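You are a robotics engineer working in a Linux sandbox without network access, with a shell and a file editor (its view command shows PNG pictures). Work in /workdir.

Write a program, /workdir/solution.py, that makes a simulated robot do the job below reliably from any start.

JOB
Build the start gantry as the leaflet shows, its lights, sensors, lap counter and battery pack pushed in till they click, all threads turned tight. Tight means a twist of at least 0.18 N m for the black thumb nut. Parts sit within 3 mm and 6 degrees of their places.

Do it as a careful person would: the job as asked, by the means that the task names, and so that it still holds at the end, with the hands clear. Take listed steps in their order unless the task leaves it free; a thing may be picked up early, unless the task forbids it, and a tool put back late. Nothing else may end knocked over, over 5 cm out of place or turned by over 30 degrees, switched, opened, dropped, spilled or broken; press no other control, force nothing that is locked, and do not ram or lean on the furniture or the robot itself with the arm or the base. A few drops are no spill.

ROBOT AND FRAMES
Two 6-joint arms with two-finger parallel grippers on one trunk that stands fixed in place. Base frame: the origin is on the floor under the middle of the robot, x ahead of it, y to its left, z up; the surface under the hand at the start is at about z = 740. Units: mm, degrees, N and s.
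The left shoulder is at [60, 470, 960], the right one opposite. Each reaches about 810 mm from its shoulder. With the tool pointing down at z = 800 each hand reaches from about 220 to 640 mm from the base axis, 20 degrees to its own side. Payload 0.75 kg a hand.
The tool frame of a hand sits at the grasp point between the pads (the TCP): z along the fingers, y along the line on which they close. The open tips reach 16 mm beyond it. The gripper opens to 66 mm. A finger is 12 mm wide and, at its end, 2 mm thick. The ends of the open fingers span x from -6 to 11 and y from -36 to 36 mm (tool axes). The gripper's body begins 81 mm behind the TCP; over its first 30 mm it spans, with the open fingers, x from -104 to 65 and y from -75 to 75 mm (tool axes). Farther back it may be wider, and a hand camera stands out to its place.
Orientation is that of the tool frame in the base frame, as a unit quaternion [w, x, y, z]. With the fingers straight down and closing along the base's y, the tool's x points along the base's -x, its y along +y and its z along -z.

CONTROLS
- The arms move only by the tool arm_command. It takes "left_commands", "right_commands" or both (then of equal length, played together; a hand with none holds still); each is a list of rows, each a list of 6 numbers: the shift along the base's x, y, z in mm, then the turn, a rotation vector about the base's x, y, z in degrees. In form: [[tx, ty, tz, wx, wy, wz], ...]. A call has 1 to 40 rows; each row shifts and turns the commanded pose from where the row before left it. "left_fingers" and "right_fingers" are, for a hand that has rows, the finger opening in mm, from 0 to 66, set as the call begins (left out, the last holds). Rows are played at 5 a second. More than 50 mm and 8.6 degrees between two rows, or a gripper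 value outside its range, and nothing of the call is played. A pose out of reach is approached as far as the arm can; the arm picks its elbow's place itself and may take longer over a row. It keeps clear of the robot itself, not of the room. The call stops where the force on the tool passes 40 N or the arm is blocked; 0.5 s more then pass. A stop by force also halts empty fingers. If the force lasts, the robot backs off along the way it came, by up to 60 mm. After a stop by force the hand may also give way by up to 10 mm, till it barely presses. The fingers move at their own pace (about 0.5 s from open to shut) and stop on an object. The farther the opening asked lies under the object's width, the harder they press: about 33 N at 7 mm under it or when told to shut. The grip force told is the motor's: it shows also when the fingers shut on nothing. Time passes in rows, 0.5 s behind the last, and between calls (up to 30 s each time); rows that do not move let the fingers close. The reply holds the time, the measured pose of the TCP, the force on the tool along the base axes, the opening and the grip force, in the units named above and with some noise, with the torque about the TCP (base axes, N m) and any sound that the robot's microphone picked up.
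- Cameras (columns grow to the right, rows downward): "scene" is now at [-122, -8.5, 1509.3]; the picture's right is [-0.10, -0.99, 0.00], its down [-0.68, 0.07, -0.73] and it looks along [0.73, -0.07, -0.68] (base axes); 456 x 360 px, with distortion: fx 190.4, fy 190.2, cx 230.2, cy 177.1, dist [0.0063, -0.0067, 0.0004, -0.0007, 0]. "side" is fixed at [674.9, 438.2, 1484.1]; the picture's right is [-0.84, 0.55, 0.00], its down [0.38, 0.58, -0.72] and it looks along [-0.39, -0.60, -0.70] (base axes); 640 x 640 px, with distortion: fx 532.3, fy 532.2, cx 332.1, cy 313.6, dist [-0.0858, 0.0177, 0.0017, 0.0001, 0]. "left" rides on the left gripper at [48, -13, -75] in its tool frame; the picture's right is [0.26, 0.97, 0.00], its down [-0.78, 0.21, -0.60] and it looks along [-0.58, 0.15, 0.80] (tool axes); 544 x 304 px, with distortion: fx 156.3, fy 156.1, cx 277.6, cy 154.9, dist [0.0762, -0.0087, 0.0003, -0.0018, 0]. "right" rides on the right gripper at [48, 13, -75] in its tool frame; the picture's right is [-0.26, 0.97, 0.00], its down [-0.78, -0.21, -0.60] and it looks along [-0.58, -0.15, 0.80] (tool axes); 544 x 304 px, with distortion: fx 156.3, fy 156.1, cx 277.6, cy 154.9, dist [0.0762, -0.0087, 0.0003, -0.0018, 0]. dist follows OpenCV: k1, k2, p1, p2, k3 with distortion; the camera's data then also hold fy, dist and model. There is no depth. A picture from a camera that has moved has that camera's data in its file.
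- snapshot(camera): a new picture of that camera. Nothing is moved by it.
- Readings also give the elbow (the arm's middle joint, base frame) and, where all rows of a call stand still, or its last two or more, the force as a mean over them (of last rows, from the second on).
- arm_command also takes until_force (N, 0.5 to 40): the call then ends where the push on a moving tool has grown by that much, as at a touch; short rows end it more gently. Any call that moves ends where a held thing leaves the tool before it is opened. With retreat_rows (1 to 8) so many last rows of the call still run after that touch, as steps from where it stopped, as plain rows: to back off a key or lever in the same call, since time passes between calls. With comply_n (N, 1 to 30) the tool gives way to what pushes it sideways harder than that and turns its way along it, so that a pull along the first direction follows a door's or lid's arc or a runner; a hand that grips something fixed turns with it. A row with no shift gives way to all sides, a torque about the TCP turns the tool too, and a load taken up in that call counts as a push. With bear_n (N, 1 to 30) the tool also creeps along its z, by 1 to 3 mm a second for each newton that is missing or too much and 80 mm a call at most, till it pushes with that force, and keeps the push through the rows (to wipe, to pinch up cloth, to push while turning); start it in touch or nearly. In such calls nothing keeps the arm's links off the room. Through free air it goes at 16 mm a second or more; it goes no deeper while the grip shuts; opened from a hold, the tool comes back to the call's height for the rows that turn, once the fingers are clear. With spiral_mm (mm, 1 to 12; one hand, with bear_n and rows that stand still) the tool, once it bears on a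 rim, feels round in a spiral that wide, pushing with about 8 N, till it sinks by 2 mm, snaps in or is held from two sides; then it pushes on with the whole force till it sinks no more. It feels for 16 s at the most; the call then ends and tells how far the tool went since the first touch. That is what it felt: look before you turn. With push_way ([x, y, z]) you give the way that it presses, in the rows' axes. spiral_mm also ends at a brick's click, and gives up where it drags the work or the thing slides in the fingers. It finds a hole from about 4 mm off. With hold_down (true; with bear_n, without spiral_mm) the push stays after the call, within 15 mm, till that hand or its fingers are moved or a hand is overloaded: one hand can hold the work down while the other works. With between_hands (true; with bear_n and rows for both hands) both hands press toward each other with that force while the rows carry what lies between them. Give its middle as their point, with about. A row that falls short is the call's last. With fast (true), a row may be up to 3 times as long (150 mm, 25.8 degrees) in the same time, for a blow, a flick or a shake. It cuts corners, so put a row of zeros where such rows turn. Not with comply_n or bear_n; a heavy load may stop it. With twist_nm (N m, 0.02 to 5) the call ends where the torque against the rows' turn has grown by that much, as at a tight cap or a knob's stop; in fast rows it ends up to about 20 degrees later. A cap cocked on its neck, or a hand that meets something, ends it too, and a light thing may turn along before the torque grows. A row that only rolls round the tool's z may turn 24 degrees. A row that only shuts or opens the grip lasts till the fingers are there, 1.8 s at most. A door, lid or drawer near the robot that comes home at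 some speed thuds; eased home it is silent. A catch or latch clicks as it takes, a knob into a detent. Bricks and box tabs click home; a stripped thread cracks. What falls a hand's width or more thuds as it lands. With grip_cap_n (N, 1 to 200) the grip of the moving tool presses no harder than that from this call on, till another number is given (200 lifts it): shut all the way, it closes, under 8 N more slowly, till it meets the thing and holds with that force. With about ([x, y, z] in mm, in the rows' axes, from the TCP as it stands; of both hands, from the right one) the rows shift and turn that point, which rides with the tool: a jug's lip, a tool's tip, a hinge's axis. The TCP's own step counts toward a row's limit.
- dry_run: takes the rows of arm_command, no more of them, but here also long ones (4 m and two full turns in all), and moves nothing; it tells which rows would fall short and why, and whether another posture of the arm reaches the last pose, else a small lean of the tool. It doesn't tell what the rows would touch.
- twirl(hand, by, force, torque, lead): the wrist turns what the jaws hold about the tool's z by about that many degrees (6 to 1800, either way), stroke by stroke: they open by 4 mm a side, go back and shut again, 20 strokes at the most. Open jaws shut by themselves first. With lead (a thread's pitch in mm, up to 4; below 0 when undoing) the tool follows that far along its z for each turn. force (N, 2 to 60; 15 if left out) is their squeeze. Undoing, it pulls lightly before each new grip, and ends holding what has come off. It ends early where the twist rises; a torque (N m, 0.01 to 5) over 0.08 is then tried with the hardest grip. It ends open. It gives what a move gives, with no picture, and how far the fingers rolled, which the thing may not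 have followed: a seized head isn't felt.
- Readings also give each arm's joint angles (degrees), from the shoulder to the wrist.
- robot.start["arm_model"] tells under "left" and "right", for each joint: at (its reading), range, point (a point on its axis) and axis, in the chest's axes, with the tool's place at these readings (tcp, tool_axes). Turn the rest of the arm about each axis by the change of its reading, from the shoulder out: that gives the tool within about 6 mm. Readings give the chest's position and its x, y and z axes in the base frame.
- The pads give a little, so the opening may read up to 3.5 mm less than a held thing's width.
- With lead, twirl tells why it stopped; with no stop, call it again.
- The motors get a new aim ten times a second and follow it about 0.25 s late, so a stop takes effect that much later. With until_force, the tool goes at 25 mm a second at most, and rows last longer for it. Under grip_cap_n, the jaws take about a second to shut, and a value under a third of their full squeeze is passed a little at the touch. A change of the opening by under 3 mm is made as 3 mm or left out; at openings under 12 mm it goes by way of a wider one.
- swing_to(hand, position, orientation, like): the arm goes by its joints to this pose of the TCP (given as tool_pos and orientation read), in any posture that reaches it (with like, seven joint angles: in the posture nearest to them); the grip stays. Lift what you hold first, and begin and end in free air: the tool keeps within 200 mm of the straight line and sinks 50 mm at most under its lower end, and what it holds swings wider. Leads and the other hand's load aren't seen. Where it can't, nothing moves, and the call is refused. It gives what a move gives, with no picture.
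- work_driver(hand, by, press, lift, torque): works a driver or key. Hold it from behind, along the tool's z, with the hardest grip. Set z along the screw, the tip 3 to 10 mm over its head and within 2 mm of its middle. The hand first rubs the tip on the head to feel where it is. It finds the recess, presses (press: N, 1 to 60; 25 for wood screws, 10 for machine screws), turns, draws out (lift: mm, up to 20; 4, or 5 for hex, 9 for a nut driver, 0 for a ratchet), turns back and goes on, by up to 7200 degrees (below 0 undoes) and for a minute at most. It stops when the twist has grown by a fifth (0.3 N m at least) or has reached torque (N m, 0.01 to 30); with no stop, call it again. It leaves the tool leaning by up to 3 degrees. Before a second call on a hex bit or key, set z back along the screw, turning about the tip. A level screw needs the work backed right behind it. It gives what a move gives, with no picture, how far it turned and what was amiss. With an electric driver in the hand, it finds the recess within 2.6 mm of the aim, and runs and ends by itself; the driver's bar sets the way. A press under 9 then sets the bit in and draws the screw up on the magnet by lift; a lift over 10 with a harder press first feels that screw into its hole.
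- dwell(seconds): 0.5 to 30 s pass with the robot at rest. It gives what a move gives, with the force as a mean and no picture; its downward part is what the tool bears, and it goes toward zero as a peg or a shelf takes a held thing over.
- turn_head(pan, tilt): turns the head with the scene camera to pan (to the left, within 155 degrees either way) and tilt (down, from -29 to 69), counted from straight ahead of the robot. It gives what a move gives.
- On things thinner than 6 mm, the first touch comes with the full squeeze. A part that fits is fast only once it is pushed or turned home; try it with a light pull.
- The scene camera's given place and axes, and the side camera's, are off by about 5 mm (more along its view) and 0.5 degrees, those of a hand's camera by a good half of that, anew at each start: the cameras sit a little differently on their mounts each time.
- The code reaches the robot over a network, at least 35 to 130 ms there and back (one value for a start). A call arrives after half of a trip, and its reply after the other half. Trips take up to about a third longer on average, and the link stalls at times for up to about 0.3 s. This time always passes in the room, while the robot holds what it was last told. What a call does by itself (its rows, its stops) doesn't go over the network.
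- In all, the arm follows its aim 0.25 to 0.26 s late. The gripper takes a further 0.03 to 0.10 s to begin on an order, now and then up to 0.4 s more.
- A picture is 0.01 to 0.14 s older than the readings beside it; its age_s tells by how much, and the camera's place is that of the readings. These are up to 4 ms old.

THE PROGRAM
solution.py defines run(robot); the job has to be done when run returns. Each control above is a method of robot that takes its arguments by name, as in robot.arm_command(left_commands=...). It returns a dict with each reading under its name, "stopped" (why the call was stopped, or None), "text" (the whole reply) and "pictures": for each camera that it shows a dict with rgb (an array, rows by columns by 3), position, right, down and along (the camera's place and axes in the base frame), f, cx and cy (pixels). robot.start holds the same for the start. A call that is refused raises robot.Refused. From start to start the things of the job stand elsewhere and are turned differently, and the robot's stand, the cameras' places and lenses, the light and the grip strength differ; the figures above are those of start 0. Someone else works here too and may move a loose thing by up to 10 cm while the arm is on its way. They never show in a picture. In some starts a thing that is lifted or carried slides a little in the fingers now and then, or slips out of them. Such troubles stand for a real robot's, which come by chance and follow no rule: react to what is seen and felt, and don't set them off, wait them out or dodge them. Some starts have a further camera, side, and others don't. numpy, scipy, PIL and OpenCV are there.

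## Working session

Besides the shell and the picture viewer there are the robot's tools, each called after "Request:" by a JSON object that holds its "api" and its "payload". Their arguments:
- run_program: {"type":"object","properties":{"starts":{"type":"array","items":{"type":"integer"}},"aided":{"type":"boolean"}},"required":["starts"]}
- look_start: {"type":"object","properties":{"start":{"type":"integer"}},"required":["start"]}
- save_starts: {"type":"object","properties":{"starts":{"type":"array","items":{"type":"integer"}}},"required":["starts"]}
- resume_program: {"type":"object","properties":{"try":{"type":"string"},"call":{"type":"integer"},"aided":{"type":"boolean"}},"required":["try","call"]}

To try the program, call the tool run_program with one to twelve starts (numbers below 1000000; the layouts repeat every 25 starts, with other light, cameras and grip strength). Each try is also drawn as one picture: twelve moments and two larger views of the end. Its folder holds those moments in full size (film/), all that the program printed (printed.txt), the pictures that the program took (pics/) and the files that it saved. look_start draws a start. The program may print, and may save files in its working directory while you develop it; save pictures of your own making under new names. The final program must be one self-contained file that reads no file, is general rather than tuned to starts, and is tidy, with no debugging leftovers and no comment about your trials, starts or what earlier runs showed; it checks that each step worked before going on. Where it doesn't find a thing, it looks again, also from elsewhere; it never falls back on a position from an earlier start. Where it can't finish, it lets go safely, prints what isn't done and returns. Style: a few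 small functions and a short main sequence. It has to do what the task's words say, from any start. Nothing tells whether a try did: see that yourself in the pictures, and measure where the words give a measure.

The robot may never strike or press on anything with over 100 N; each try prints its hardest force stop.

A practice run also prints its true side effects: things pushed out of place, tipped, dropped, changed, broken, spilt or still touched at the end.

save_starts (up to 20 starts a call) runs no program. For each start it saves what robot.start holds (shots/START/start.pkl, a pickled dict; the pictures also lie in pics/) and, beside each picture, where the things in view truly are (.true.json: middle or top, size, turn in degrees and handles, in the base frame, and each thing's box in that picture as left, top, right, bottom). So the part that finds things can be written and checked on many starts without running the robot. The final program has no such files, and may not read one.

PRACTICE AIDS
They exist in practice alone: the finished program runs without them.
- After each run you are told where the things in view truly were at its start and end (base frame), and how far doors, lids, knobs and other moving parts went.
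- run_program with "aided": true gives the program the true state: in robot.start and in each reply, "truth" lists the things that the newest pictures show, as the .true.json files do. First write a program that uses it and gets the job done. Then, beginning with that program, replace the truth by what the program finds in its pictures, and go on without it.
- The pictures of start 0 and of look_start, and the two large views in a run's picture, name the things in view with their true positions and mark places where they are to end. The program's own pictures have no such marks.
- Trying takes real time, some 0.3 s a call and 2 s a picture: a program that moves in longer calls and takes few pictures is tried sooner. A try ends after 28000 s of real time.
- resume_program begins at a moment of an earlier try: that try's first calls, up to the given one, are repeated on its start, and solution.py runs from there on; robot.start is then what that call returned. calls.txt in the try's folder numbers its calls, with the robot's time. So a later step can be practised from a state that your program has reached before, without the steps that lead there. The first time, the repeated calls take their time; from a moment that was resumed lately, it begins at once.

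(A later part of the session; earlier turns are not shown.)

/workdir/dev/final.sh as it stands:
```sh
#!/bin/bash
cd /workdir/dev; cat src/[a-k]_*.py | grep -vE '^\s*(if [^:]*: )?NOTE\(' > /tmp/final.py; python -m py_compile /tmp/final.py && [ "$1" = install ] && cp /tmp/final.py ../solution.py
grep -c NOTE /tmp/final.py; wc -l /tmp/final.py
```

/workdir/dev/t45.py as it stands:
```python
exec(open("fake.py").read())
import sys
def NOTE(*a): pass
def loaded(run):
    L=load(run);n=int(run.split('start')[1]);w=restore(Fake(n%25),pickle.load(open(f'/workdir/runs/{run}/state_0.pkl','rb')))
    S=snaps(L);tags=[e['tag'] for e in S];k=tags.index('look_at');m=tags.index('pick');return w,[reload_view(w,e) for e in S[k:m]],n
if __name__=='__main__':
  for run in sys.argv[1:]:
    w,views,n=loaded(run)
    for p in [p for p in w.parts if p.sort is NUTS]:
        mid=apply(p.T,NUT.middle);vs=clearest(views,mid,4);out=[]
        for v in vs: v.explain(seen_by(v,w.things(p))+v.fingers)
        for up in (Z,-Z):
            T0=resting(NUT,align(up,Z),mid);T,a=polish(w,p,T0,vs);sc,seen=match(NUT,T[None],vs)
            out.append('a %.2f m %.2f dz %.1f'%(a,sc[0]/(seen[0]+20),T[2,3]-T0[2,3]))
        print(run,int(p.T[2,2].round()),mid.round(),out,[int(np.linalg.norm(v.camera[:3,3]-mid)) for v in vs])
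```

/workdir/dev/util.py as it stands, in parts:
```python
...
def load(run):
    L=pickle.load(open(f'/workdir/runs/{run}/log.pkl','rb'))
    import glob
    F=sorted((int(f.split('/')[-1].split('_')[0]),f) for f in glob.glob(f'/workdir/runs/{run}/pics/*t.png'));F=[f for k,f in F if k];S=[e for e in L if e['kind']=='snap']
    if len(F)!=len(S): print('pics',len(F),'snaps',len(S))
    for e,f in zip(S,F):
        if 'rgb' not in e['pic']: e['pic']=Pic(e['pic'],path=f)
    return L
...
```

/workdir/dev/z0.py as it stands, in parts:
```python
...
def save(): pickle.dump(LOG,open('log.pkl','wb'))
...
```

```bash
cat /tmp/a.txt /tmp/b.txt | cut -c1-230; pgrep -fa bench.py
```

```text
start300 17 cpu 34 bea: 1.12/1.06 lap: 1.11 bat: 1.15 red: 1.14 yel: 1.18 gre: 1.21 lan: 1.30 1.09 pos: 0.90 0.92 thu: 1.37 1.33
start301 18 cpu 42 bea: 1.12/1.05 lap: 0.95 x[ 1. -0. -0.] bat: 1.20 red: 1.22 yel: 1.23 gre: 1.19 lan: 1.26 1.14 pos: 1.01 1.03 thu: 1.27 1.28
start302 15 cpu 28 bea: 1.07/1.02 lap: 0.87/0.73 x[-1.  -0.1 -0. ] bat: 0.94 red: 1.20 yel: 1.19 gre: 1.07 lan: 1.16 1.22 pos: 0.89 0.99 thu: 1.26 1.22
start303 20 cpu 45 bea: 1.14/1.09 lap: 1.02 bat: 0.99 red: 1.27 yel: 1.07 gre: 1.23 lan: 1.20 1.09 pos: 0.85 0.83 thu: 1.22 1.20
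start304 15 cpu 44 bea: 1.26/1.22 lap: 1.14 bat: 1.20 red: 1.19 yel: 1.16 gre: 0.95 lan: 1.32 1.24 pos: 1.00 1.00 thu: 1.36 1.28
start305 17 cpu 39 bea: 1.12/1.07 lap: 1.05 x[ 1. -0. -0.] bat: 1.24 red: 1.22 yel: 1.29 gre: 1.23 lan: 1.27 1.27 pos: 0.82 1.02 thu: 1.01 1.14
start306 17 cpu 32 bea: 1.12/1.08 lap: 1.15 bat: 1.27 red: 1.14 yel: 1.23 gre: 1.13 lan: 1.31 1.23 pos: 0.94 1.04 thu: 1.33 1.27
start307 17 cpu 37 bea: 1.04/0.99 lap: 1.12 bat: 1.22 red: 1.10 yel: 1.15 gre: 1.23 lan: 1.23 1.22 pos: 1.06 0.99 thu: 1.31 1.11
start308 16 cpu 42 bea: 1.04/0.99 lap: 1.21 bat: 1.26 red: 1.25 yel: 1.25 gre: 1.24 lan: 1.29 1.30 pos: 0.98 0.87 thu: 1.28 1.28
start309 17 cpu 55 bea: 1.22/1.15 lap: 1.25 bat: 1.13 red: 1.21 yel: 1.20 gre: 1.19 lan: 1.30 1.19 pos: 1.04 0.95 thu: 1.32 1.33
start310 16 cpu 42 bea: 1.06/1.01 lap: 1.16 bat: 1.28 red: 1.17 yel: 1.24 gre: 1.17 lan: 1.29 1.26 pos: 0.90 0.85!!4 thu: 1.24 1.26
start312 17 cpu 57 bea: 1.15/1.10 lap: 0.97 x[ 0.9 -0.   0.4] bat: 1.28 red: 1.26 yel: 1.29 gre: 1.20 lan: 1.25 1.29 pos: 0.90 0.92 thu: 1.33 1.31
start313 17 cpu 48 bea: 1.05/0.99 lap: 1.07 bat: 1.15 red: 1.24 yel: 1.14 gre: 1.05 lan: 1.35 1.27 pos: 1.08 1.01 thu: 1.36 1.32
start314 16 cpu 47 bea: 0.98/0.94 lap: 1.16 bat: 1.21 red: 1.12 yel: 1.16 gre: 1.18 lan: 1.26 1.30 pos: 1.00 0.94 thu: 1.37 1.35
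start315 17 cpu 44 bea: 1.10/1.07 lap: [0.63] 1.21!!tilt88(93) bat: 1.26 red: 1.19 yel: 1.25 gre: 1.21 lan: 1.26 1.29 pos: 1.00 1.04 thu: 1.38 1.23
start316 17 cpu 57 bea: 1.17/1.12 lap: 1.17 bat: 1.13 red: 1.27 yel: 1.13 gre: 0.90 lan: 1.20 1.28 pos: 0.90 1.04 thu: 1.31 1.37
start317 15 cpu 45 bea: 1.19/1.13 lap: 1.24 bat: 1.22 red: 1.19 yel: 1.14 gre: 1.16 lan: 1.25 1.24 pos: 0.98 1.05 thu: 1.34 1.33
start318 16 cpu 46 bea: 1.32/1.24 lap: 1.08!!tilt83(87) bat: 1.23 red: 1.19 yel: 1.28 gre: 1.19 lan: 1.28 1.28 pos: 1.01 1.00 thu: 1.35 1.34
start319 17 cpu 66 bea: 1.21/1.16 lap: [0.43] 1.20 bat: 1.17 red: 1.14 yel: 1.25 gre: 1.15 lan: 1.29 1.24 pos: 0.97!!4 0.86 thu: 1.28 1.26
start320 17 cpu 41 bea: 1.08/1.04 lap: 1.22 bat: 1.23 red: 1.12 yel: 1.16 gre: 1.12 lan: 1.24 1.28 pos: 0.94 0.88 thu: 1.26 1.32
```

```bash
cd /workdir/dev; ./final.sh install; cp ../solution.py final_v3.py; diff final_v2.py final_v3.py | wc -l
```

```text
0
2018 /tmp/final.py
16
```

Request:
{"api": "run_program", "payload": {"starts": [348,349,350,352,353,354,355,356,357,358,359,362]}}

```text
start 348: the program ran to its end; ended at 1948 s after 959 calls; force stops 0; side effects: none; picture: runs/040_start348/film.png
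truly, at the start (base frame, mm): gantry beam middle [303.0, 153.0, 748.0], turned 97.0 degrees; gantry post middle [533.0, 156.0, 793.0], turned -107.0 degrees; gantry post middle [449.0, 205.0, 793.0], turned -56.0 degrees; black thumb nut middle [295.0, -60.0, 747.0], turned 112.0 degrees; black thumb nut middle [435.0, 151.0, 747.0], turned -57.0 degrees; lane sensor middle [469.0, -468.0, 750.0], turned -68.0 degrees; lane sensor middle [300.0, -221.0, 750.0], turned -172.0 degrees; red start light middle [360.0, -482.0, 752.0], turned -28.0 degrees; yellow start light middle [492.0, -380.0, 752.0], turned 150.0 degrees; green start light middle [255.0, -310.0, 752.0], turned -102.0 degrees; lap counter middle [467.0, -308.0, 752.0], turned 73.0 degrees; battery pack middle [301.0, -473.0, 749.0], turned -96.0 degrees; leaflet middle [631.0, -268.0, 873.0], turned -89.0 degrees; start line base middle [435.0, -65.0, 753.0], turned -90.0 degrees
truly, at the end (base frame, mm): gantry beam middle [461.0, -65.0, 834.0], turned -90.0 degrees; gantry post middle [461.0, -215.0, 799.0], turned 0.0 degrees; gantry post middle [461.0, 85.0, 799.0], turned 89.0 degrees; black thumb nut middle [461.0, -215.0, 849.0], turned -52.0 degrees; black thumb nut middle [461.0, 85.0, 849.0], turned 77.0 degrees; lane sensor middle [461.0, 23.0, 839.0], turned -160.0 degrees; lane sensor middle [462.0, -153.0, 839.0], turned 178.0 degrees; red start light middle [461.0, -25.0, 851.0], turned -154.0 degrees; yellow start light middle [461.0, -65.0, 851.0], turned -52.0 degrees; green start light middle [461.0, -105.0, 851.0], turned -148.0 degrees; lap counter middle [403.0, 75.0, 770.0], turned -90.0 degrees; battery pack middle [404.0, -213.0, 771.0], turned 90.0 degrees
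The start gantry is built.

start 349: the program ran to its end; ended at 1923 s after 960 calls; force stops 0; side effects: none; picture: runs/040_start349/film.png
truly, at the start (base frame, mm): gantry beam middle [320.0, -34.0, 748.0], turned -100.0 degrees; gantry post middle [383.0, 213.0, 793.0], turned -111.0 degrees; gantry post middle [491.0, 280.0, 793.0], turned -74.0 degrees; black thumb nut middle [539.0, 171.0, 747.0], turned 1.0 degrees; black thumb nut middle [431.0, 227.0, 747.0], turned 104.0 degrees; lane sensor middle [335.0, -470.0, 750.0], turned -74.0 degrees; lane sensor middle [451.0, -447.0, 750.0], turned -41.0 degrees; red start light middle [419.0, -374.0, 756.0], turned 68.0 degrees; yellow start light middle [407.0, -321.0, 765.0], turned -152.0 degrees; green start light middle [238.0, -151.0, 752.0], turned 163.0 degrees; lap counter middle [455.0, -271.0, 753.0], turned -47.0 degrees; battery pack middle [467.0, -346.0, 751.0], turned 48.0 degrees; leaflet middle [619.0, -233.0, 873.0], turned -92.0 degrees; start line base middle [435.0, -65.0, 753.0], turned -90.0 degrees
truly, at the end (base frame, mm): gantry beam middle [461.0, -65.0, 834.0], turned -90.0 degrees; gantry post middle [460.0, 85.0, 799.0], turned -1.0 degrees; gantry post middle [461.0, -215.0, 799.0], turned 0.0 degrees; black thumb nut middle [460.0, 85.0, 849.0], turned -29.0 degrees; black thumb nut middle [461.0, -215.0, 849.0], turned -52.0 degrees; lane sensor middle [461.0, 23.0, 839.0], turned -161.0 degrees; lane sensor middle [461.0, -153.0, 839.0], turned 134.0 degrees; red start light middle [461.0, -25.0, 851.0], turned -167.0 degrees; yellow start light middle [461.0, -65.0, 851.0], turned 133.0 degrees; green start light middle [461.0, -105.0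, 851.0], turned 152.0 degrees; lap counter middle [403.0, 75.0, 770.0], turned -90.0 degrees; battery pack middle [402.0, -213.0, 771.0], turned 90.0 degrees
truly, parts that move: pedal bin lid turns from 0 (shut) to 94 (open) degrees: -0 at the start, -0 to -0 on the way, -0 at the end
Trying again, because the thumb nut is not where it was.
The start gantry is built.

start 350: the program ran to its end; ended at 2156 s after 1103 calls; force stops 0; side effects: none; picture: runs/040_start350/film.png
truly, at the start (base frame, mm): gantry beam middle [324.0, -45.0, 748.0], turned -92.0 degrees; gantry post middle [398.0, 12.0, 793.0], turned -108.0 degrees; gantry post middle [487.0, 140.0, 793.0], turned -100.0 degrees; black thumb nut middle [362.0, 184.0, 747.0], turned 1.0 degrees; black thumb nut middle [420.0, 96.0, 747.0], turned -172.0 degrees; lane sensor middle [512.0, -538.0, 750.0], turned 150.0 degrees; lane sensor middle [348.0, -270.0, 750.0], turned 15.0 degrees; red start light middle [401.0, -483.0, 752.0], turned -39.0 degrees; yellow start light middle [288.0, -489.0, 752.0], turned -80.0 degrees; green start light middle [512.0, -477.0, 752.0], turned -106.0 degrees; lap counter middle [456.0, -482.0, 749.0], turned 10.0 degrees; battery pack middle [529.0, -362.0, 749.0], turned 173.0 degrees; start line base middle [485.0, -115.0, 753.0], turned -90.0 degrees; leaflet middle [673.0, -361.0, 873.0], turned -87.0 degrees
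truly, at the end (base frame, mm): gantry beam middle [510.0, -115.0, 834.0], turned -90.0 degrees; gantry post middle [510.0, 35.0, 799.0], turned -91.0 degrees; gantry post middle [510.0, -265.0, 799.0], turned -1.0 degrees; black thumb nut middle [510.0, -265.0, 849.0], turned 94.0 degrees; black thumb nut middle [510.0, 35.0, 849.0], turned -64.0 degrees; lane sensor middle [510.0, -27.0, 839.0], turned 171.0 degrees; lane sensor middle [511.0, -203.0, 839.0], turned 122.0 degrees; red start light middle [510.0, -75.0, 851.0], turned 166.0 degrees; yellow start light middle [510.0, -115.0, 851.0], turned -167.0 degrees; green start light middle [510.0, -155.0, 851.0], turned -173.0 degrees; lap counter middle [452.0, 25.0, 770.0], turned -90.0 degrees; battery pack middle [452.0, -263.0, 770.0], turned 90.0 degrees; leaflet middle [673.0, -361.0, 873.0], turned -87.0 degrees
Trying again, because the lap counter is not where it was.
The start gantry is built.

start 352: the program ran to its end; ended at 2083 s after 1041 calls; force stops 0; side effects: none; picture: runs/040_start352/film.png
truly, at the start (base frame, mm): gantry beam middle [329.0, -67.0, 748.0], turned -89.0 degrees; gantry post middle [398.0, 145.0, 793.0], turned -77.0 degrees; gantry post middle [353.0, 245.0, 793.0], turned -63.0 degrees; black thumb nut middle [533.0, 174.0, 747.0], turned 93.0 degrees; black thumb nut middle [289.0, 262.0, 747.0], turned 54.0 degrees; lane sensor middle [473.0, -452.0, 750.0], turned 115.0 degrees; lane sensor middle [273.0, -334.0, 750.0], turned 171.0 degrees; red start light middle [235.0, -198.0, 752.0], turned 162.0 degrees; yellow start light middle [356.0, -477.0, 752.0], turned 158.0 degrees; green start light middle [406.0, -468.0, 752.0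], turned -19.0 degrees; lap counter middle [283.0, -441.0, 763.0], turned 94.0 degrees; battery pack middle [250.0, -243.0, 749.0], turned -90.0 degrees; leaflet middle [633.0, -178.0, 873.0], turned -91.0 degrees; start line base middle [435.0, -65.0, 753.0], turned -90.0 degrees
truly, at the end (base frame, mm): gantry beam middle [461.0, -65.0, 834.0], turned -90.0 degrees; gantry post middle [461.0, -215.0, 799.0], turned 89.0 degrees; gantry post middle [460.0, 85.0, 799.0], turned -1.0 degrees; black thumb nut middle [461.0, -215.0, 849.0], turned -33.0 degrees; black thumb nut middle [460.0, 85.0, 849.0], turned 13.0 degrees; lane sensor middle [461.0, 23.0, 839.0], turned -166.0 degrees; lane sensor middle [461.0, -153.0, 839.0], turned 154.0 degrees; red start light middle [461.0, -25.0, 851.0], turned -176.0 degrees; yellow start light middle [461.0, -65.0, 851.0], turned -172.0 degrees; green start light middle [461.0, -105.0, 851.0], turned -167.0 degrees; lap counter middle [402.0, 75.0, 770.0], turned -89.0 degrees; battery pack middle [403.0, -213.0, 771.0], turned 90.0 degrees
Trying again, because the base is not where it was.
The start gantry is built.

start 353: the program ran to its end; ended at 2103 s after 1080 calls; force stops 0; side effects: none; picture: runs/040_start353/film.png
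truly, at the start (base frame, mm): gantry beam middle [422.0, 3.0, 748.0], turned -84.0 degrees; gantry post middle [576.0, 206.0, 793.0], turned -109.0 degrees; gantry post middle [486.0, 279.0, 793.0], turned -79.0 degrees; black thumb nut middle [373.0, 210.0, 747.0], turned 112.0 degrees; black thumb nut middle [375.0, 317.0, 747.0], turned 83.0 degrees; lane sensor middle [333.0, -360.0, 750.0], turned 103.0 degrees; lane sensor middle [504.0, -330.0, 763.0], turned -113.0 degrees; red start light middle [439.0, -452.0, 752.0], turned -20.0 degrees; yellow start light middle [361.0, -453.0, 752.0], turned -31.0 degrees; green start light middle [338.0, -228.0, 752.0], turned -155.0 degrees; lap counter middle [596.0, -309.0, 749.0], turned 98.0 degrees; battery pack middle [360.0, -100.0, 749.0], turned -80.0 degrees; start line base middle [535.0, -65.0, 753.0], turned -90.0 degrees; leaflet middle [734.0, -277.0, 873.0], turned -88.0 degrees
truly, at the end (base frame, mm): gantry beam middle [560.0, -65.0, 834.0], turned -90.0 degrees; gantry post middle [560.0, -215.0, 799.0], turned -1.0 degrees; gantry post middle [560.0, 85.0, 799.0], turned 179.0 degrees; black thumb nut middle [560.0, -215.0, 849.0], turned 16.0 degrees; black thumb nut middle [560.0, 85.0, 849.0], turned -71.0 degrees; lane sensor middle [561.0, -153.0, 839.0], turned 178.0 degrees; lane sensor middle [560.0, 23.0, 839.0], turned -166.0 degrees; red start light middle [560.0, -25.0, 851.0], turned -177.0 degrees; yellow start light middle [560.0, -65.0, 851.0], turned -153.0 degrees; green start light middle [561.0, -105.0, 851.0], turned -167.0 degrees; lap counter middle [502.0, 75.0, 770.0], turned -90.0 degrees; battery pack middle [503.0, -213.0, 770.0], turned 90.0 degrees
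truly, parts that move: pedal bin lid turns from 0 (shut) to 94 (open) degrees: -0 at the start, -0 to -0 on the way, -0 at the end
The start gantry is built.

start 354: the program ran to its end; ended at 2025 s after 1027 calls; force stops 0; side effects: none; picture: runs/040_start354/film.png
truly, at the start (base frame, mm): gantry beam middle [260.0, -31.0, 748.0], turned -94.0 degrees; gantry post middle [486.0, 139.0, 793.0], turned -89.0 degrees; gantry post middle [540.0, 220.0, 793.0], turned -67.0 degrees; black thumb nut middle [300.0, 253.0, 747.0], turned 134.0 degrees; black thumb nut middle [528.0, 293.0, 747.0], turned -153.0 degrees; lane sensor middle [325.0, -61.0, 750.0], turned 147.0 degrees; lane sensor middle [418.0, -504.0, 750.0], turned -74.0 degrees; red start light middle [263.0, -508.0, 752.0], turned -170.0 degrees; yellow start light middle [456.0, -438.0, 752.0], turned -43.0 degrees; green start light middle [427.0, -305.0, 766.0], turned 27.0 degrees; lap counter middle [244.0, -326.0, 749.0], turned 57.0 degrees; battery pack middle [294.0, -466.0, 749.0], turned -89.0 degrees; start line base middle [435.0, -65.0, 753.0], turned -90.0 degrees; leaflet middle [604.0, -294.0, 873.0], turned -89.0 degrees
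truly, at the end (base frame, mm): gantry beam middle [461.0, -65.0, 834.0], turned -90.0 degrees; gantry post middle [460.0, 85.0, 799.0], turned -91.0 degrees; gantry post middle [461.0, -215.0, 799.0], turned 179.0 degrees; black thumb nut middle [461.0, -215.0, 849.0], turned 35.0 degrees; black thumb nut middle [460.0, 85.0, 849.0], turned 171.0 degrees; lane sensor middle [461.0, 23.0, 839.0], turned -164.0 degrees; lane sensor middle [461.0, -153.0, 839.0], turned 151.0 degrees; red start light middle [461.0, -25.0, 851.0], turned -138.0 degrees; yellow start light middle [461.0, -65.0, 851.0], turned -179.0 degrees; green start light middle [461.0, -105.0, 851.0], turned -56.0 degrees; lap counter middle [402.0, 75.0, 770.0], turned -90.0 degrees; battery pack middle [403.0, -213.0, 770.0], turned 90.0 degrees; leaflet middle [604.0, -294.0, 873.0], turned -89.0 degrees
truly, parts that move: pedal bin lid turns from 0 (shut) to 94 (open) degrees: -0 at the start, -0 to -0 on the way, -0 at the end
Trying again, because the thumb nut does not go in.
The start gantry is built.

start 355: the program ran to its end; ended at 1881 s after 924 calls; force stops 0; side effects: none; picture: runs/040_start355/film.png
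truly, at the start (base frame, mm): gantry beam middle [312.0, -76.0, 748.0], turned -100.0 degrees; gantry post middle [315.0, 157.0, 793.0], turned -130.0 degrees; gantry post middle [354.0, 230.0, 793.0], turned -75.0 degrees; black thumb nut middle [525.0, 134.0, 747.0], turned -130.0 degrees; black thumb nut middle [415.0, 163.0, 747.0], turned 131.0 degrees; lane sensor middle [235.0, -300.0, 750.0], turned -163.0 degrees; lane sensor middle [344.0, -439.0, 749.0], turned -123.0 degrees; red start light middle [401.0, -430.0, 752.0], turned -73.0 degrees; yellow start light middle [446.0, -443.0, 752.0], turned -118.0 degrees; green start light middle [273.0, -341.0, 752.0], turned 160.0 degrees; lap counter middle [428.0, -314.0, 769.0], turned -90.0 degrees; battery pack middle [369.0, -492.0, 749.0], turned 81.0 degrees; leaflet middle [627.0, -289.0, 873.0], turned -88.0 degrees; start line base middle [435.0, -65.0, 753.0], turned -90.0 degrees
truly, at the end (base frame, mm): gantry beam middle [461.0, -65.0, 834.0], turned -90.0 degrees; gantry post middle [461.0, -215.0, 799.0], turned -92.0 degrees; gantry post middle [461.0, 85.0, 799.0], turned -1.0 degrees; black thumb nut middle [461.0, -215.0, 849.0], turned 39.0 degrees; black thumb nut middle [461.0, 85.0, 849.0], turned -38.0 degrees; lane sensor middle [461.0, 23.0, 839.0], turned -148.0 degrees; lane sensor middle [461.0, -153.0, 839.0], turned 84.0 degrees; red start light middle [461.0, -25.0, 851.0], turned 170.0 degrees; yellow start light middle [461.0, -65.0, 851.0], turned 154.0 degrees; green start light middle [461.0, -105.0, 851.0], turned 168.0 degrees; lap counter middle [403.0, 75.0, 770.0], turned -90.0 degrees; battery pack middle [402.0, -213.0, 770.0], turned 90.0 degrees; leaflet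 middle [627.0, -289.0, 873.0], turned -88.0 degrees
Trying again, because the thumb nut is not where it was.
The start gantry is built.

start 356: the program ran to its end; ended at 3711 s after 1796 calls; force stops 0; side effects: none; picture: runs/040_start356/film.png
truly, at the start (base frame, mm): gantry beam middle [321.0, -87.0, 748.0], turned -98.0 degrees; gantry post middle [540.0, 123.0, 793.0], turned -57.0 degrees; gantry post middle [421.0, 258.0, 793.0], turned -80.0 degrees; black thumb nut middle [373.0, 190.0, 747.0], turned -92.0 degrees; black thumb nut middle [335.0, 281.0, 747.0], turned 11.0 degrees; lane sensor middle [269.0, -317.0, 750.0], turned -46.0 degrees; lane sensor middle [237.0, -120.0, 750.0], turned 61.0 degrees; red start light middle [276.0, -470.0, 752.0], turned 44.0 degrees; yellow start light middle [252.0, -230.0, 752.0], turned 162.0 degrees; green start light middle [470.0, -274.0, 752.0], turned 60.0 degrees; lap counter middle [489.0, -375.0, 749.0], turned -119.0 degrees; battery pack middle [241.0, -435.0, 749.0], turned 117.0 degrees; start line base middle [435.0, -65.0, 753.0], turned -90.0 degrees; leaflet middle [634.0, -246.0, 873.0], turned -91.0 degrees
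truly, at the end (base frame, mm): gantry beam middle [460.0, -65.0, 834.0], turned -90.0 degrees; gantry post middle [461.0, -215.0, 799.0], turned -1.0 degrees; gantry post middle [460.0, 85.0, 799.0], turned -91.0 degrees; black thumb nut middle [460.0, 85.0, 849.0], turned -147.0 degrees; black thumb nut middle [461.0, -215.0, 849.0], turned -116.0 degrees; lane sensor middle [460.0, 23.0, 839.0], turned -167.0 degrees; lane sensor middle [461.0, -153.0, 839.0], turned -164.0 degrees; red start light middle [460.0, -25.0, 851.0], turned 168.0 degrees; yellow start light middle [460.0, -65.0, 851.0], turned 150.0 degrees; green start light middle [460.0, -105.0, 851.0], turned -157.0 degrees; lap counter middle [402.0, 75.0, 770.0], turned -90.0 degrees; battery pack middle [403.0, -213.0, 770.0], turned 89.0 degrees
truly, parts that move: pedal bin lid turns from 0 (shut) to 94 (open) degrees: -0 at the start, -0 to -0 on the way, -0 at the end
Trying again, because the thumb nut is not where it was.
Trying again, because the lap counter is not where it was.
Trying again, because there is no free way.
Trying again, because there is no free way.
Trying again, because there is no free way.
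Trying again, because there is no free way.
Trying again, because not found: lap counter.
The start gantry is built.

start 357: the program ran to its end; ended at 2252 s after 1097 calls; force stops 0; side effects: none; picture: runs/040_start357/film.png
truly, at the start (base frame, mm): gantry beam middle [228.0, 22.0, 748.0], turned -96.0 degrees; gantry post middle [497.0, 102.0, 793.0], turned -96.0 degrees; gantry post middle [417.0, 285.0, 793.0], turned -57.0 degrees; black thumb nut middle [328.0, 148.0, 747.0], turned 42.0 degrees; black thumb nut middle [341.0, 246.0, 747.0], turned -122.0 degrees; lane sensor middle [267.0, -188.0, 750.0], turned -21.0 degrees; lane sensor middle [443.0, -407.0, 750.0], turned -129.0 degrees; yellow start light middle [205.0, -352.0, 752.0], turned 180.0 degrees; green start light middle [328.0, -438.0, 752.0], turned -117.0 degrees; lap counter middle [421.0, -287.0, 752.0], turned 103.0 degrees; battery pack middle [369.0, -487.0, 749.0], turned -40.0 degrees; start line base middle [385.0, -65.0, 753.0], turned -90.0 degrees; leaflet middle [582.0, -293.0, 873.0], turned -89.0 degrees
truly, at the end (base frame, mm): gantry beam middle [411.0, -64.0, 834.0], turned -90.0 degrees; gantry post middle [410.0, 85.0, 799.0], turned -91.0 degrees; gantry post middle [410.0, -214.0, 799.0], turned 0.0 degrees; black thumb nut middle [410.0, -214.0, 849.0], turned -20.0 degrees; black thumb nut middle [410.0, 85.0, 849.0], turned 29.0 degrees; lane sensor middle [411.0, -152.0, 839.0], turned -135.0 degrees; lane sensor middle [411.0, 24.0, 839.0], turned -167.0 degrees; red start light middle [411.0, -24.0, 851.0], turned 152.0 degrees; yellow start light middle [411.0, -64.0, 851.0], turned -175.0 degrees; green start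 light middle [411.0, -104.0, 852.0], turned 139.0 degrees; lap counter middle [352.0, 75.0, 770.0], turned -91.0 degrees; battery pack middle [352.0, -213.0, 770.0], turned 90.0 degrees; leaflet middle [582.0, -293.0, 873.0], turned -89.0 degrees
truly, parts that move: pedal bin lid turns from 0 (shut) to 94 (open) degrees: -0 at the start, -0 to -0 on the way, -0 at the end
Trying again, because the yellow light is not where it was.
Trying again, because the green light is not where it was.
Trying again, because the lap counter is not where it was.
The start gantry is built.

start 358: the program ran to its end; ended at 1945 s after 995 calls; force stops 0; side effects: none; picture: runs/040_start358/film.png
truly, at the start (base frame, mm): gantry beam middle [309.0, -34.0, 748.0], turned -86.0 degrees; gantry post middle [381.0, 64.0, 793.0], turned -113.0 degrees; gantry post middle [447.0, 156.0, 793.0], turned -99.0 degrees; black thumb nut middle [541.0, 187.0, 747.0], turned -43.0 degrees; black thumb nut middle [361.0, 170.0, 747.0], turned 143.0 degrees; lane sensor middle [415.0, -518.0, 750.0], turned -11.0 degrees; lane sensor middle [300.0, -246.0, 750.0], turned 156.0 degrees; red start light middle [471.0, -447.0, 752.0], turned -122.0 degrees; yellow start light middle [419.0, -441.0, 752.0], turned 141.0 degrees; green start light middle [298.0, -366.0, 752.0], turned -164.0 degrees; lap counter middle [523.0, -390.0, 751.0], turned -62.0 degrees; battery pack middle [527.0, -268.0, 749.0], turned 155.0 degrees; leaflet middle [674.0, -274.0, 873.0], turned -92.0 degrees; start line base middle [485.0, -65.0, 753.0], turned -90.0 degrees
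truly, at the end (base frame, mm): gantry beam middle [511.0, -65.0, 834.0], turned -90.0 degrees; gantry post middle [511.0, -215.0, 799.0], turned -90.0 degrees; gantry post middle [510.0, 85.0, 799.0], turned -1.0 degrees; black thumb nut middle [510.0, 85.0, 849.0], turned -76.0 degrees; black thumb nut middle [511.0, -215.0, 849.0], turned 87.0 degrees; lane sensor middle [511.0, -153.0, 839.0], turned -129.0 degrees; lane sensor middle [511.0, 23.0, 839.0], turned -100.0 degrees; red start light middle [511.0, -25.0, 851.0], turned 145.0 degrees; yellow start light middle [511.0, -65.0, 851.0], turned -152.0 degrees; green start light middle [511.0, -105.0, 851.0], turned -180.0 degrees; lap counter middle [453.0, 75.0, 770.0], turned -90.0 degrees; battery pack middle [453.0, -213.0, 770.0], turned 89.0 degrees
Trying again, because the lane sensor is not where it was.
The start gantry is built.

start 359: the program ran to its end; ended at 1813 s after 926 calls; force stops 0; side effects: none; picture: runs/040_start359/film.png
truly, at the start (base frame, mm): gantry beam middle [299.0, -25.0, 748.0], turned 107.0 degrees; gantry post middle [536.0, 128.0, 793.0], turned -111.0 degrees; gantry post middle [523.0, 224.0, 793.0], turned -64.0 degrees; black thumb nut middle [405.0, 276.0, 747.0], turned 62.0 degrees; black thumb nut middle [448.0, 206.0, 747.0], turned -87.0 degrees; lane sensor middle [329.0, -240.0, 750.0], turned -177.0 degrees; lane sensor middle [455.0, -399.0, 754.0], turned -41.0 degrees; red start light middle [373.0, -445.0, 752.0], turned -178.0 degrees; yellow start light middle [298.0, -446.0, 752.0], turned 178.0 degrees; green start light middle [353.0, -478.0, 752.0], turned -83.0 degrees; lap counter middle [243.0, -265.0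, 749.0], turned 91.0 degrees; battery pack middle [475.0, -327.0, 751.0], turned -33.0 degrees; leaflet middle [622.0, -338.0, 873.0], turned -90.0 degrees; start line base middle [435.0, -65.0, 753.0], turned -90.0 degrees
truly, at the end (base frame, mm): gantry beam middle [460.0, -65.0, 834.0], turned -90.0 degrees; gantry post middle [460.0, -215.0, 799.0], turned -92.0 degrees; gantry post middle [460.0, 85.0, 799.0], turned -91.0 degrees; black thumb nut middle [460.0, -215.0, 849.0], turned -2.0 degrees; black thumb nut middle [460.0, 85.0, 849.0], turned -93.0 degrees; lane sensor middle [460.0, -153.0, 839.0], turned 177.0 degrees; lane sensor middle [460.0, 23.0, 839.0], turned -171.0 degrees; red start light middle [460.0, -25.0, 851.0], turned 169.0 degrees; yellow start light middle [460.0, -65.0, 851.0], turned -8.0 degrees; green start light middle [460.0, -105.0, 851.0], turned -172.0 degrees; lap counter middle [402.0, 75.0, 770.0], turned -90.0 degrees; battery pack middle [403.0, -213.0, 770.0], turned 90.0 degrees; leaflet middle [622.0, -338.0, 873.0], turned -90.0 degrees
truly, parts that move: pedal bin lid turns from 0 (shut) to 94 (open) degrees: -0 at the start, -0 to -0 on the way, -0 at the end
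Trying again, because the yellow light is not where it was.
The start gantry is built.

start 362: the program ran to its end; ended at 1871 s after 925 calls; force stops 0; side effects: none; picture: runs/040_start362/film.png
truly, at the start (base frame, mm): gantry beam middle [319.0, -95.0, 748.0], turned -99.0 degrees; gantry post middle [333.0, 189.0, 793.0], turned -75.0 degrees; gantry post middle [484.0, 201.0, 793.0], turned -82.0 degrees; black thumb nut middle [395.0, 221.0, 747.0], turned -108.0 degrees; black thumb nut middle [445.0, 273.0, 747.0], turned -27.0 degrees; lane sensor middle [291.0, 107.0, 750.0], turned 164.0 degrees; lane sensor middle [385.0, -489.0, 750.0], turned -137.0 degrees; red start light middle [269.0, -411.0, 752.0], turned 157.0 degrees; yellow start light middle [439.0, -479.0, 752.0], turned 87.0 degrees; green start light middle [277.0, -308.0, 752.0], turned 73.0 degrees; lap counter middle [405.0, -336.0, 766.0], turned -90.0 degrees; battery pack middle [486.0, -309.0, 749.0], turned 33.0 degrees; start line base middle [435.0, -65.0, 753.0], turned -90.0 degrees; leaflet middle [626.0, -285.0, 873.0], turned -90.0 degrees
truly, at the end (base frame, mm): gantry beam middle [461.0, -64.0, 834.0], turned -90.0 degrees; gantry post middle [460.0, 85.0, 799.0], turned -1.0 degrees; gantry post middle [461.0, -214.0, 799.0], turned -1.0 degrees; black thumb nut middle [461.0, -214.0, 849.0], turned 80.0 degrees; black thumb nut middle [460.0, 85.0, 849.0], turned -24.0 degrees; lane sensor middle [460.0, 24.0, 839.0], turned 166.0 degrees; lane sensor middle [461.0, -152.0, 839.0], turned -179.0 degrees; red start light middle [460.0, -24.0, 851.0], turned -143.0 degrees; yellow start light middle [461.0, -64.0, 851.0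], turned 176.0 degrees; green start light middle [461.0, -104.0, 851.0], turned -151.0 degrees; lap counter middle [402.0, 75.0, 770.0], turned -89.0 degrees; battery pack middle [403.0, -213.0, 770.0], turned 89.0 degrees; leaflet middle [626.0, -285.0, 873.0], turned -90.0 degrees
truly, parts that move: pedal bin lid turns from 0 (shut) to 94 (open) degrees: -0 at the start, -0 to -0 on the way, -0 at the end
The start gantry is built.
```

```bash
cd /workdir/runs/040_start356; ls film; python3 - <<'E'
import json,glob,numpy as np,os
fs=sorted(glob.glob('pics/*t.json'),key=lambda f:int(os.path.basename(f).split('_')[0]))
out=[]
for f in fs:
    n=int(os.path.basename(f).split('_')[0])
    if n>880:
        j=json.load(open(f));p,a=np.array(j['position']),np.array(j['along'])
        t=p+a*(p[2]-750)/max(-a[2],0.2)
        out.append('%d%s z%d>(%d,%d)'%(n,os.path.basename(f).split('_')[1][0],p[2],t[0],t[1]))
print(len(out));print('  '.join(out))
E
```

```text
00_0s.png
01_73s.png
02_173s.png
03_307s.png
04_595s.png
05_915s.png
06_1271s.png
07_1734s.png
08_2386s.png
09_2790s.png
10_3275s.png
11_3711s.png
265
884r z842>(193,23)  898r z981>(514,-78)  901r z955>(519,-80)  906r z945>(516,-81)  921r z894>(468,-353)  934r z807>(287,190)  945l z892>(342,-45)  949l z922>(334,-14)  953l z911>(326,111)  957l z919>(326,-35)  960l z885>(322,1)  963l z857>(301,-7)  967l z853>(354,-1)  972l z979>(286,314)  975l z960>(458,295)  978l z958>(597,305)  981l z944>(583,160)  984l z956>(440,157)  987l z954>(315,115)  991r z921>(266,8)  995r z980>(401,-17)  998r z978>(401,-176)  1001r z963>(252,-171)  1004r z978>(273,-317)  1007r z979>(417,-321)  1010r z979>(567,-478)  1013r z977>(407,-486)  1016r z977>(272,-477)  1021l z856>(327,-53)  1024l z852>(354,-2)  1027l z851>(352,-2)  1031l z934>(313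,271)  1034l z887>(452,257)  1037l z933>(552,263)  1040l z974>(551,121)  1043l z984>(403,115)  1046l z932>(324,128)  1049l z914>(327,-54)  1053r z922>(388,-32)  1059r z941>(410,-231)  1062r z959>(321,-207)  1065r z963>(322,-340)  1068r z941>(409,-391)  1072r z987>(548,-528)  1075r z923>(387,-532)  1081l z972>(314,291)  1084l z972>(457,303)  1087l z970>(594,311)  1090l z969>(594,153)  1093l z970>(437,157)  1096l z970>(304,156)  1099l z969>(311,-11)  1102l z970>(462,-11)  1106r z977>(471,-207)  1109r z978>(321,-187)  1112r z979>(320,-338)  1115r z979>(471,-339)  1118r z962>(619,-496)  1121r z979>(473,-517)  1125r z985>(325,-518)  1129l z922>(303,302)  1132l z945>(454,313)  1135l z943>(579,321)  1138l z943>(578,164)  1141l z919>(419,164)  1144l z953>(318,131)  1147l z932>(328,-30)  1151r z924>(387,-31)  1154r z963>(393,-190)  1158r z964>(270,-232)  1163r z940>(326,-342)  1166r z961>(397,-345)  1170r z990>(554,-490)  1173r z961>(425,-475)  1177r z965>(323,-498)  1182l z933>(312,270)  1185l z887>(452,255)  1188l z914>(550,259)  1191l z971>(550,121)  1194l z982>(398,117)  1197l z983>(252,116)  1200l z958>(290,-75)  1204r z990>(405,-16)  1208r z990>(450,-234)  1211r z939>(328,-208)  1215r z961>(308,-323)  1218r z941>(394,-375)  1221r z987>(547,-528)  1226l z971>(313,290)  1229l z971>(454,301)  1232l z970>(593,311)  1235l z970>(594,153)  1238l z969>(435,156)  1241l z970>(303,154)  1245l z968>(309,-11)  1248l z969>(462,-12)  1252r z978>(472,-209)  1255r z979>(321,-188)  1258r z980>(320,-339)  1261r z980>(471,-340)  1264r z962>(620,-497)  1267r z979>(474,-518)  1270r z985>(325,-520)  1274l z921>(304,302)  1277l z944>(453,312)  1280l z943>(579,321)  1283l z943>(578,165)  1286l z918>(420,165)  1289l z952>(317,130)  1292l z931>(325,-31)  1296r z924>(385,-32)  1299r z963>(392,-191)  1303r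 z964>(269,-233)  1309r z939>(325,-343)  1312r z960>(397,-346)  1316r z989>(554,-491)  1319r z961>(427,-476)  1323r z964>(322,-501)  1327l z933>(311,271)  1330l z886>(452,254)  1333l z914>(550,259)  1336l z971>(549,121)  1339l z982>(399,116)  1342l z983>(252,117)  1345l z957>(290,-75)  1349r z990>(405,-15)  1353r z988>(448,-233)  1356r z939>(327,-209)  1360r z961>(307,-323)  1364r z941>(396,-375)  1367r z987>(549,-528)  1372l z971>(314,290)  1375l z971>(456,303)  1378l z970>(593,311)  1381l z969>(595,153)  1384l z970>(438,157)  1387l z970>(303,154)  1390l z969>(311,-11)  1393l z969>(461,-12)  1397r z977>(471,-209)  1400r z977>(322,-190)  1403r z979>(320,-339)  1406r z979>(469,-339)  1409r z961>(621,-496)  1412r z979>(474,-518)  1415r z984>(325,-519)  1419l z920>(304,303)  1422l z945>(454,312)  1425l z943>(579,322)  1428l z942>(579,165)  1431l z918>(420,164)  1434l z952>(318,131)  1437l z931>(326,-31)  1442r z923>(386,-31)  1445r z962>(395,-190)  1449r z963>(269,-230)  1454r z939>(325,-345)  1457r z960>(398,-345)  1461r z989>(554,-490)  1464r z960>(427,-476)  1468r z963>(322,-501)  1472l z934>(311,271)  1475l z886>(452,259)  1478l z914>(551,260)  1481l z970>(550,121)  1484l z981>(399,118)  1487l z982>(252,116)  1490l z957>(290,-74)  1494r z989>(405,-15)  1498r z987>(449,-233)  1501r z936>(325,-208)  1505r z960>(306,-322)  1508r z940>(396,-374)  1513r z987>(548,-528)  1518l z971>(313,291)  1521l z970>(456,301)  1524l z970>(593,311)  1527l z969>(594,153)  1530l z970>(436,157)  1533l z970>(303,155)  1536l z968>(310,-10)  1539l z969>(462,-11)  1543r z976>(470,-209)  1546r z976>(320,-190)  1549r z978>(320,-339)  1552r z978>(470,-339)  1555r z963>(617,-541)  1558r z978>(467,-537)  1561r z965>(321,-532)  1565r z849>(549,-250)  1571l z921>(304,303)  1574l z944>(455,314)  1577l z943>(579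,322)  1580l z943>(578,165)  1583l z918>(420,163)  1586l z952>(319,130)  1589l z932>(328,-31)  1594r z922>(387,-32)  1597r z962>(394,-191)  1601r z962>(269,-233)  1605r z920>(316,-320)  1608r z958>(397,-346)  1612r z987>(554,-492)  1615r z959>(426,-477)  1619r z963>(321,-501)  1622r z852>(625,-256)  1626l z934>(313,270)  1629l z887>(453,253)  1632l z914>(551,258)  1635l z971>(550,121)  1638l z981>(400,117)  1641l z983>(253,116)  1644l z957>(290,-74)  1648r z988>(405,-17)  1652r z987>(448,-234)  1655r z937>(327,-208)  1659r z960>(306,-324)  1662r z909>(444,-304)  1665r z987>(555,-493)  1668r z977>(417,-482)  1671r z977>(295,-480)  1676l z972>(314,290)  1679l z970>(457,302)  1682l z969>(593,310)  1685l z970>(594,153)  1688l z970>(436,157)  1691l z969>(303,155)  1694l z969>(309,-10)  1697l z968>(461,-12)  1701r z975>(471,-210)  1704r z977>(322,-190)  1707r z978>(320,-340)  1710r z977>(470,-340)  1713r z962>(617,-542)  1716r z978>(468,-538)  1719r z965>(322,-532)  1723r z850>(544,-253)  1729l z921>(302,304)  1732l z945>(454,313)  1735l z943>(579,323)  1738l z943>(580,164)  1741l z917>(420,165)  1744l z953>(319,130)  1747l z932>(326,-30)  1751r z923>(386,-33)  1754r z963>(393,-191)  1758r z963>(268,-232)  1763r z920>(318,-321)  1766r z960>(398,-347)  1770r z989>(555,-492)  1773r z960>(426,-477)  1777r z963>(322,-501)  1781r z853>(310,15)  1784r z859>(348,0)  1787r z853>(359,-56)  1792r z878>(330,-86)  1803r z866>(328,29)  1814l z819>(136,-182)  1825l z902>(397,65)  1829l z882>(398,64)  1834l z871>(396,67)  1848r z892>(270,-428)  1859r z823>(667,-245)  1863r z798>(545,-229)  1866r z795>(530,-228)
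```

View /workdir/runs/040_start356/film.png

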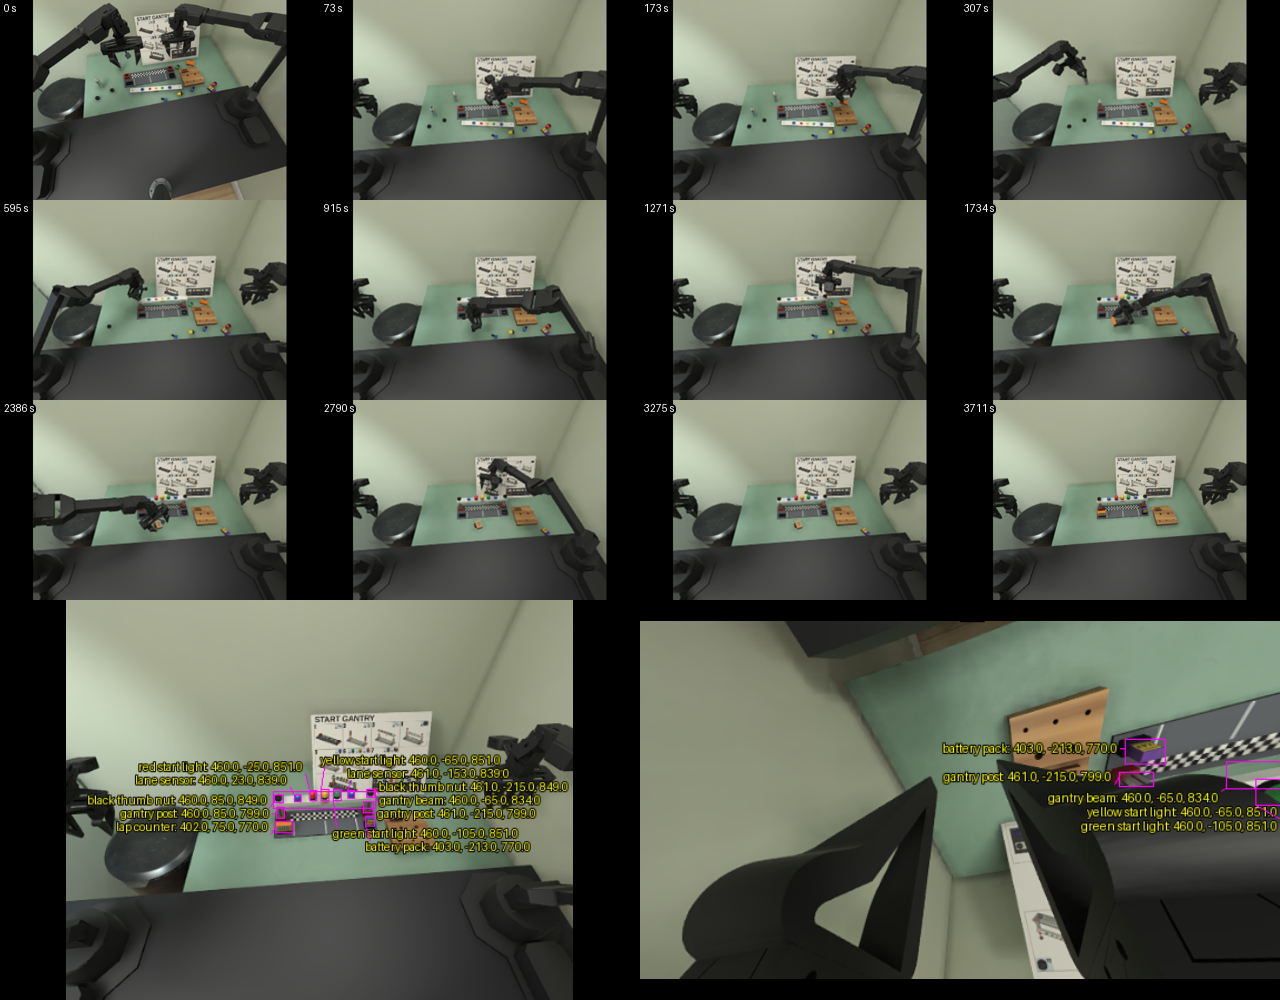

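```bash
cd /workdir/runs/040_start356; python3 - <<'E'
from PIL import Image, ImageDraw
names=['934_right','945_left','949_left','960_left','963_left','967_left','1021_left','1099_left','1781_right','1784_right','1792_right','1814_left']
M=Image.new('RGB',(3*544,4*304))
for k,n in enumerate(names):
    i=Image.open(f'pics/{n}.png').convert('RGB'); ImageDraw.Draw(i).text((4,4),n,fill=(255,0,0))
    M.paste(i,((k%3)*544,(k//3)*304))
M.save('/tmp/h356.png')
E
cd /workdir; cmp solution.py dev/final_v3.py && cmp solution.py runs/040_start356/solution.py && echo "installed = tested"; grep -n "^COUNTER = " -A8 solution.py; grep -n "^def prove" -A30 solution.py
```

```text
installed = tested
265:COUNTER = Shape(box(span(0, 8), span(0, 31), (0, 10), 'black'),
266-                bevelled(span(0, 18), span(0, 54), (10, 46), 0.75, 'orange'),
267-                box(-9.05, span(0, 50), (19, 44), 'olive', face=-X))
268-BATTERY = Shape(bevelled(span(0, 17.5), span(0, 26.5), (0, 48), 0.8, 'purple'),
269-                box(-8.8, span(0, 23), (18.5, 45), 'yellow', face=-X))
270-HOLDER = Shape(box((-78, 21), span(0, 138), (0, 24), 'wood'), box((21, 77), span(0, 138), (0, 4), 'wood'),
271-               box(span(54, 20), span(25, 46), (4, 16), 'wood'), box(span(54, 9), span(25, 34), 16.05, 'pit', face=Z),
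272-               *[lathe([(4.2, 24.05)], 'pit', -54, y, face=Z) for y in (-45.5, 0, 45.5)],
273-               *[lathe([(6.7, 24.05)], 'pit', -4, y, face=Z) for y in (-26, 26)])
1852:def prove(arm, tools):
1853-    """Turn the gripped nut on in small steps. Returns whether it is tight."""
1854-    path = within_reach(arm, tools[:7])
1855-    for q in (path[1:, None] * [[0.5], [1]] + path[:-1, None] * [[0.5], [0]]).reshape(-1, 6):
1856-        arm.follow(q[None])
1857-        if twist(arm) > TIGHT:
1858-            arm.relax()
1859-            return True
1860-    return False
1861-
1862-
1863-def tighten(world, nut):
1864-    """Turn a nut down its stud, stroke by stroke, till it has proved tight in two fresh grips."""
1865-    leans = 0, 10, -10, 20, -20, 30, -30, 40, -40
1866-    grips = [inv(pose(9.5 * Z, aimed(0, lean)) @ pose(8 * Z - TIPS)) for lean in leans]
1867-    arm, grip, turns = max(((arm, grip, stroke(arm, nut.T, grip)) for arm in world.arms for grip in grips),
1868-                           key=lambda way: len(way[2]) * way[1][2, 2] ** 10)
1869-    take_turn(arm)
1870-    arm.fingers(ROUND_NUT, 1)
1871-    approach(arm, nut.T @ turns[0] @ inv(grip), 25)
1872-    inspect(arm, nut)
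1873-    firm = 0
1874-    for _ in range(600 // len(turns) + 10):
1875-        tools = sight_gantry(arm, look(arm), nut.seat[:3, 3]) @ nut.seat @ turns @ inv(grip)
1876-        settle(arm, tools[0], 3)
1877-        arm.fingers(0, 4)
1878-        if abs(arm.width - 25) > 3:
1879-            arm.fingers(ROUND_NUT)
1880-            raise Trouble('the fingers miss the thumb nut')
1881-        firm = (firm + 1) * (prove if firm else spin)(arm, tools)
1882-        arm.fingers(ROUND_NUT)
```

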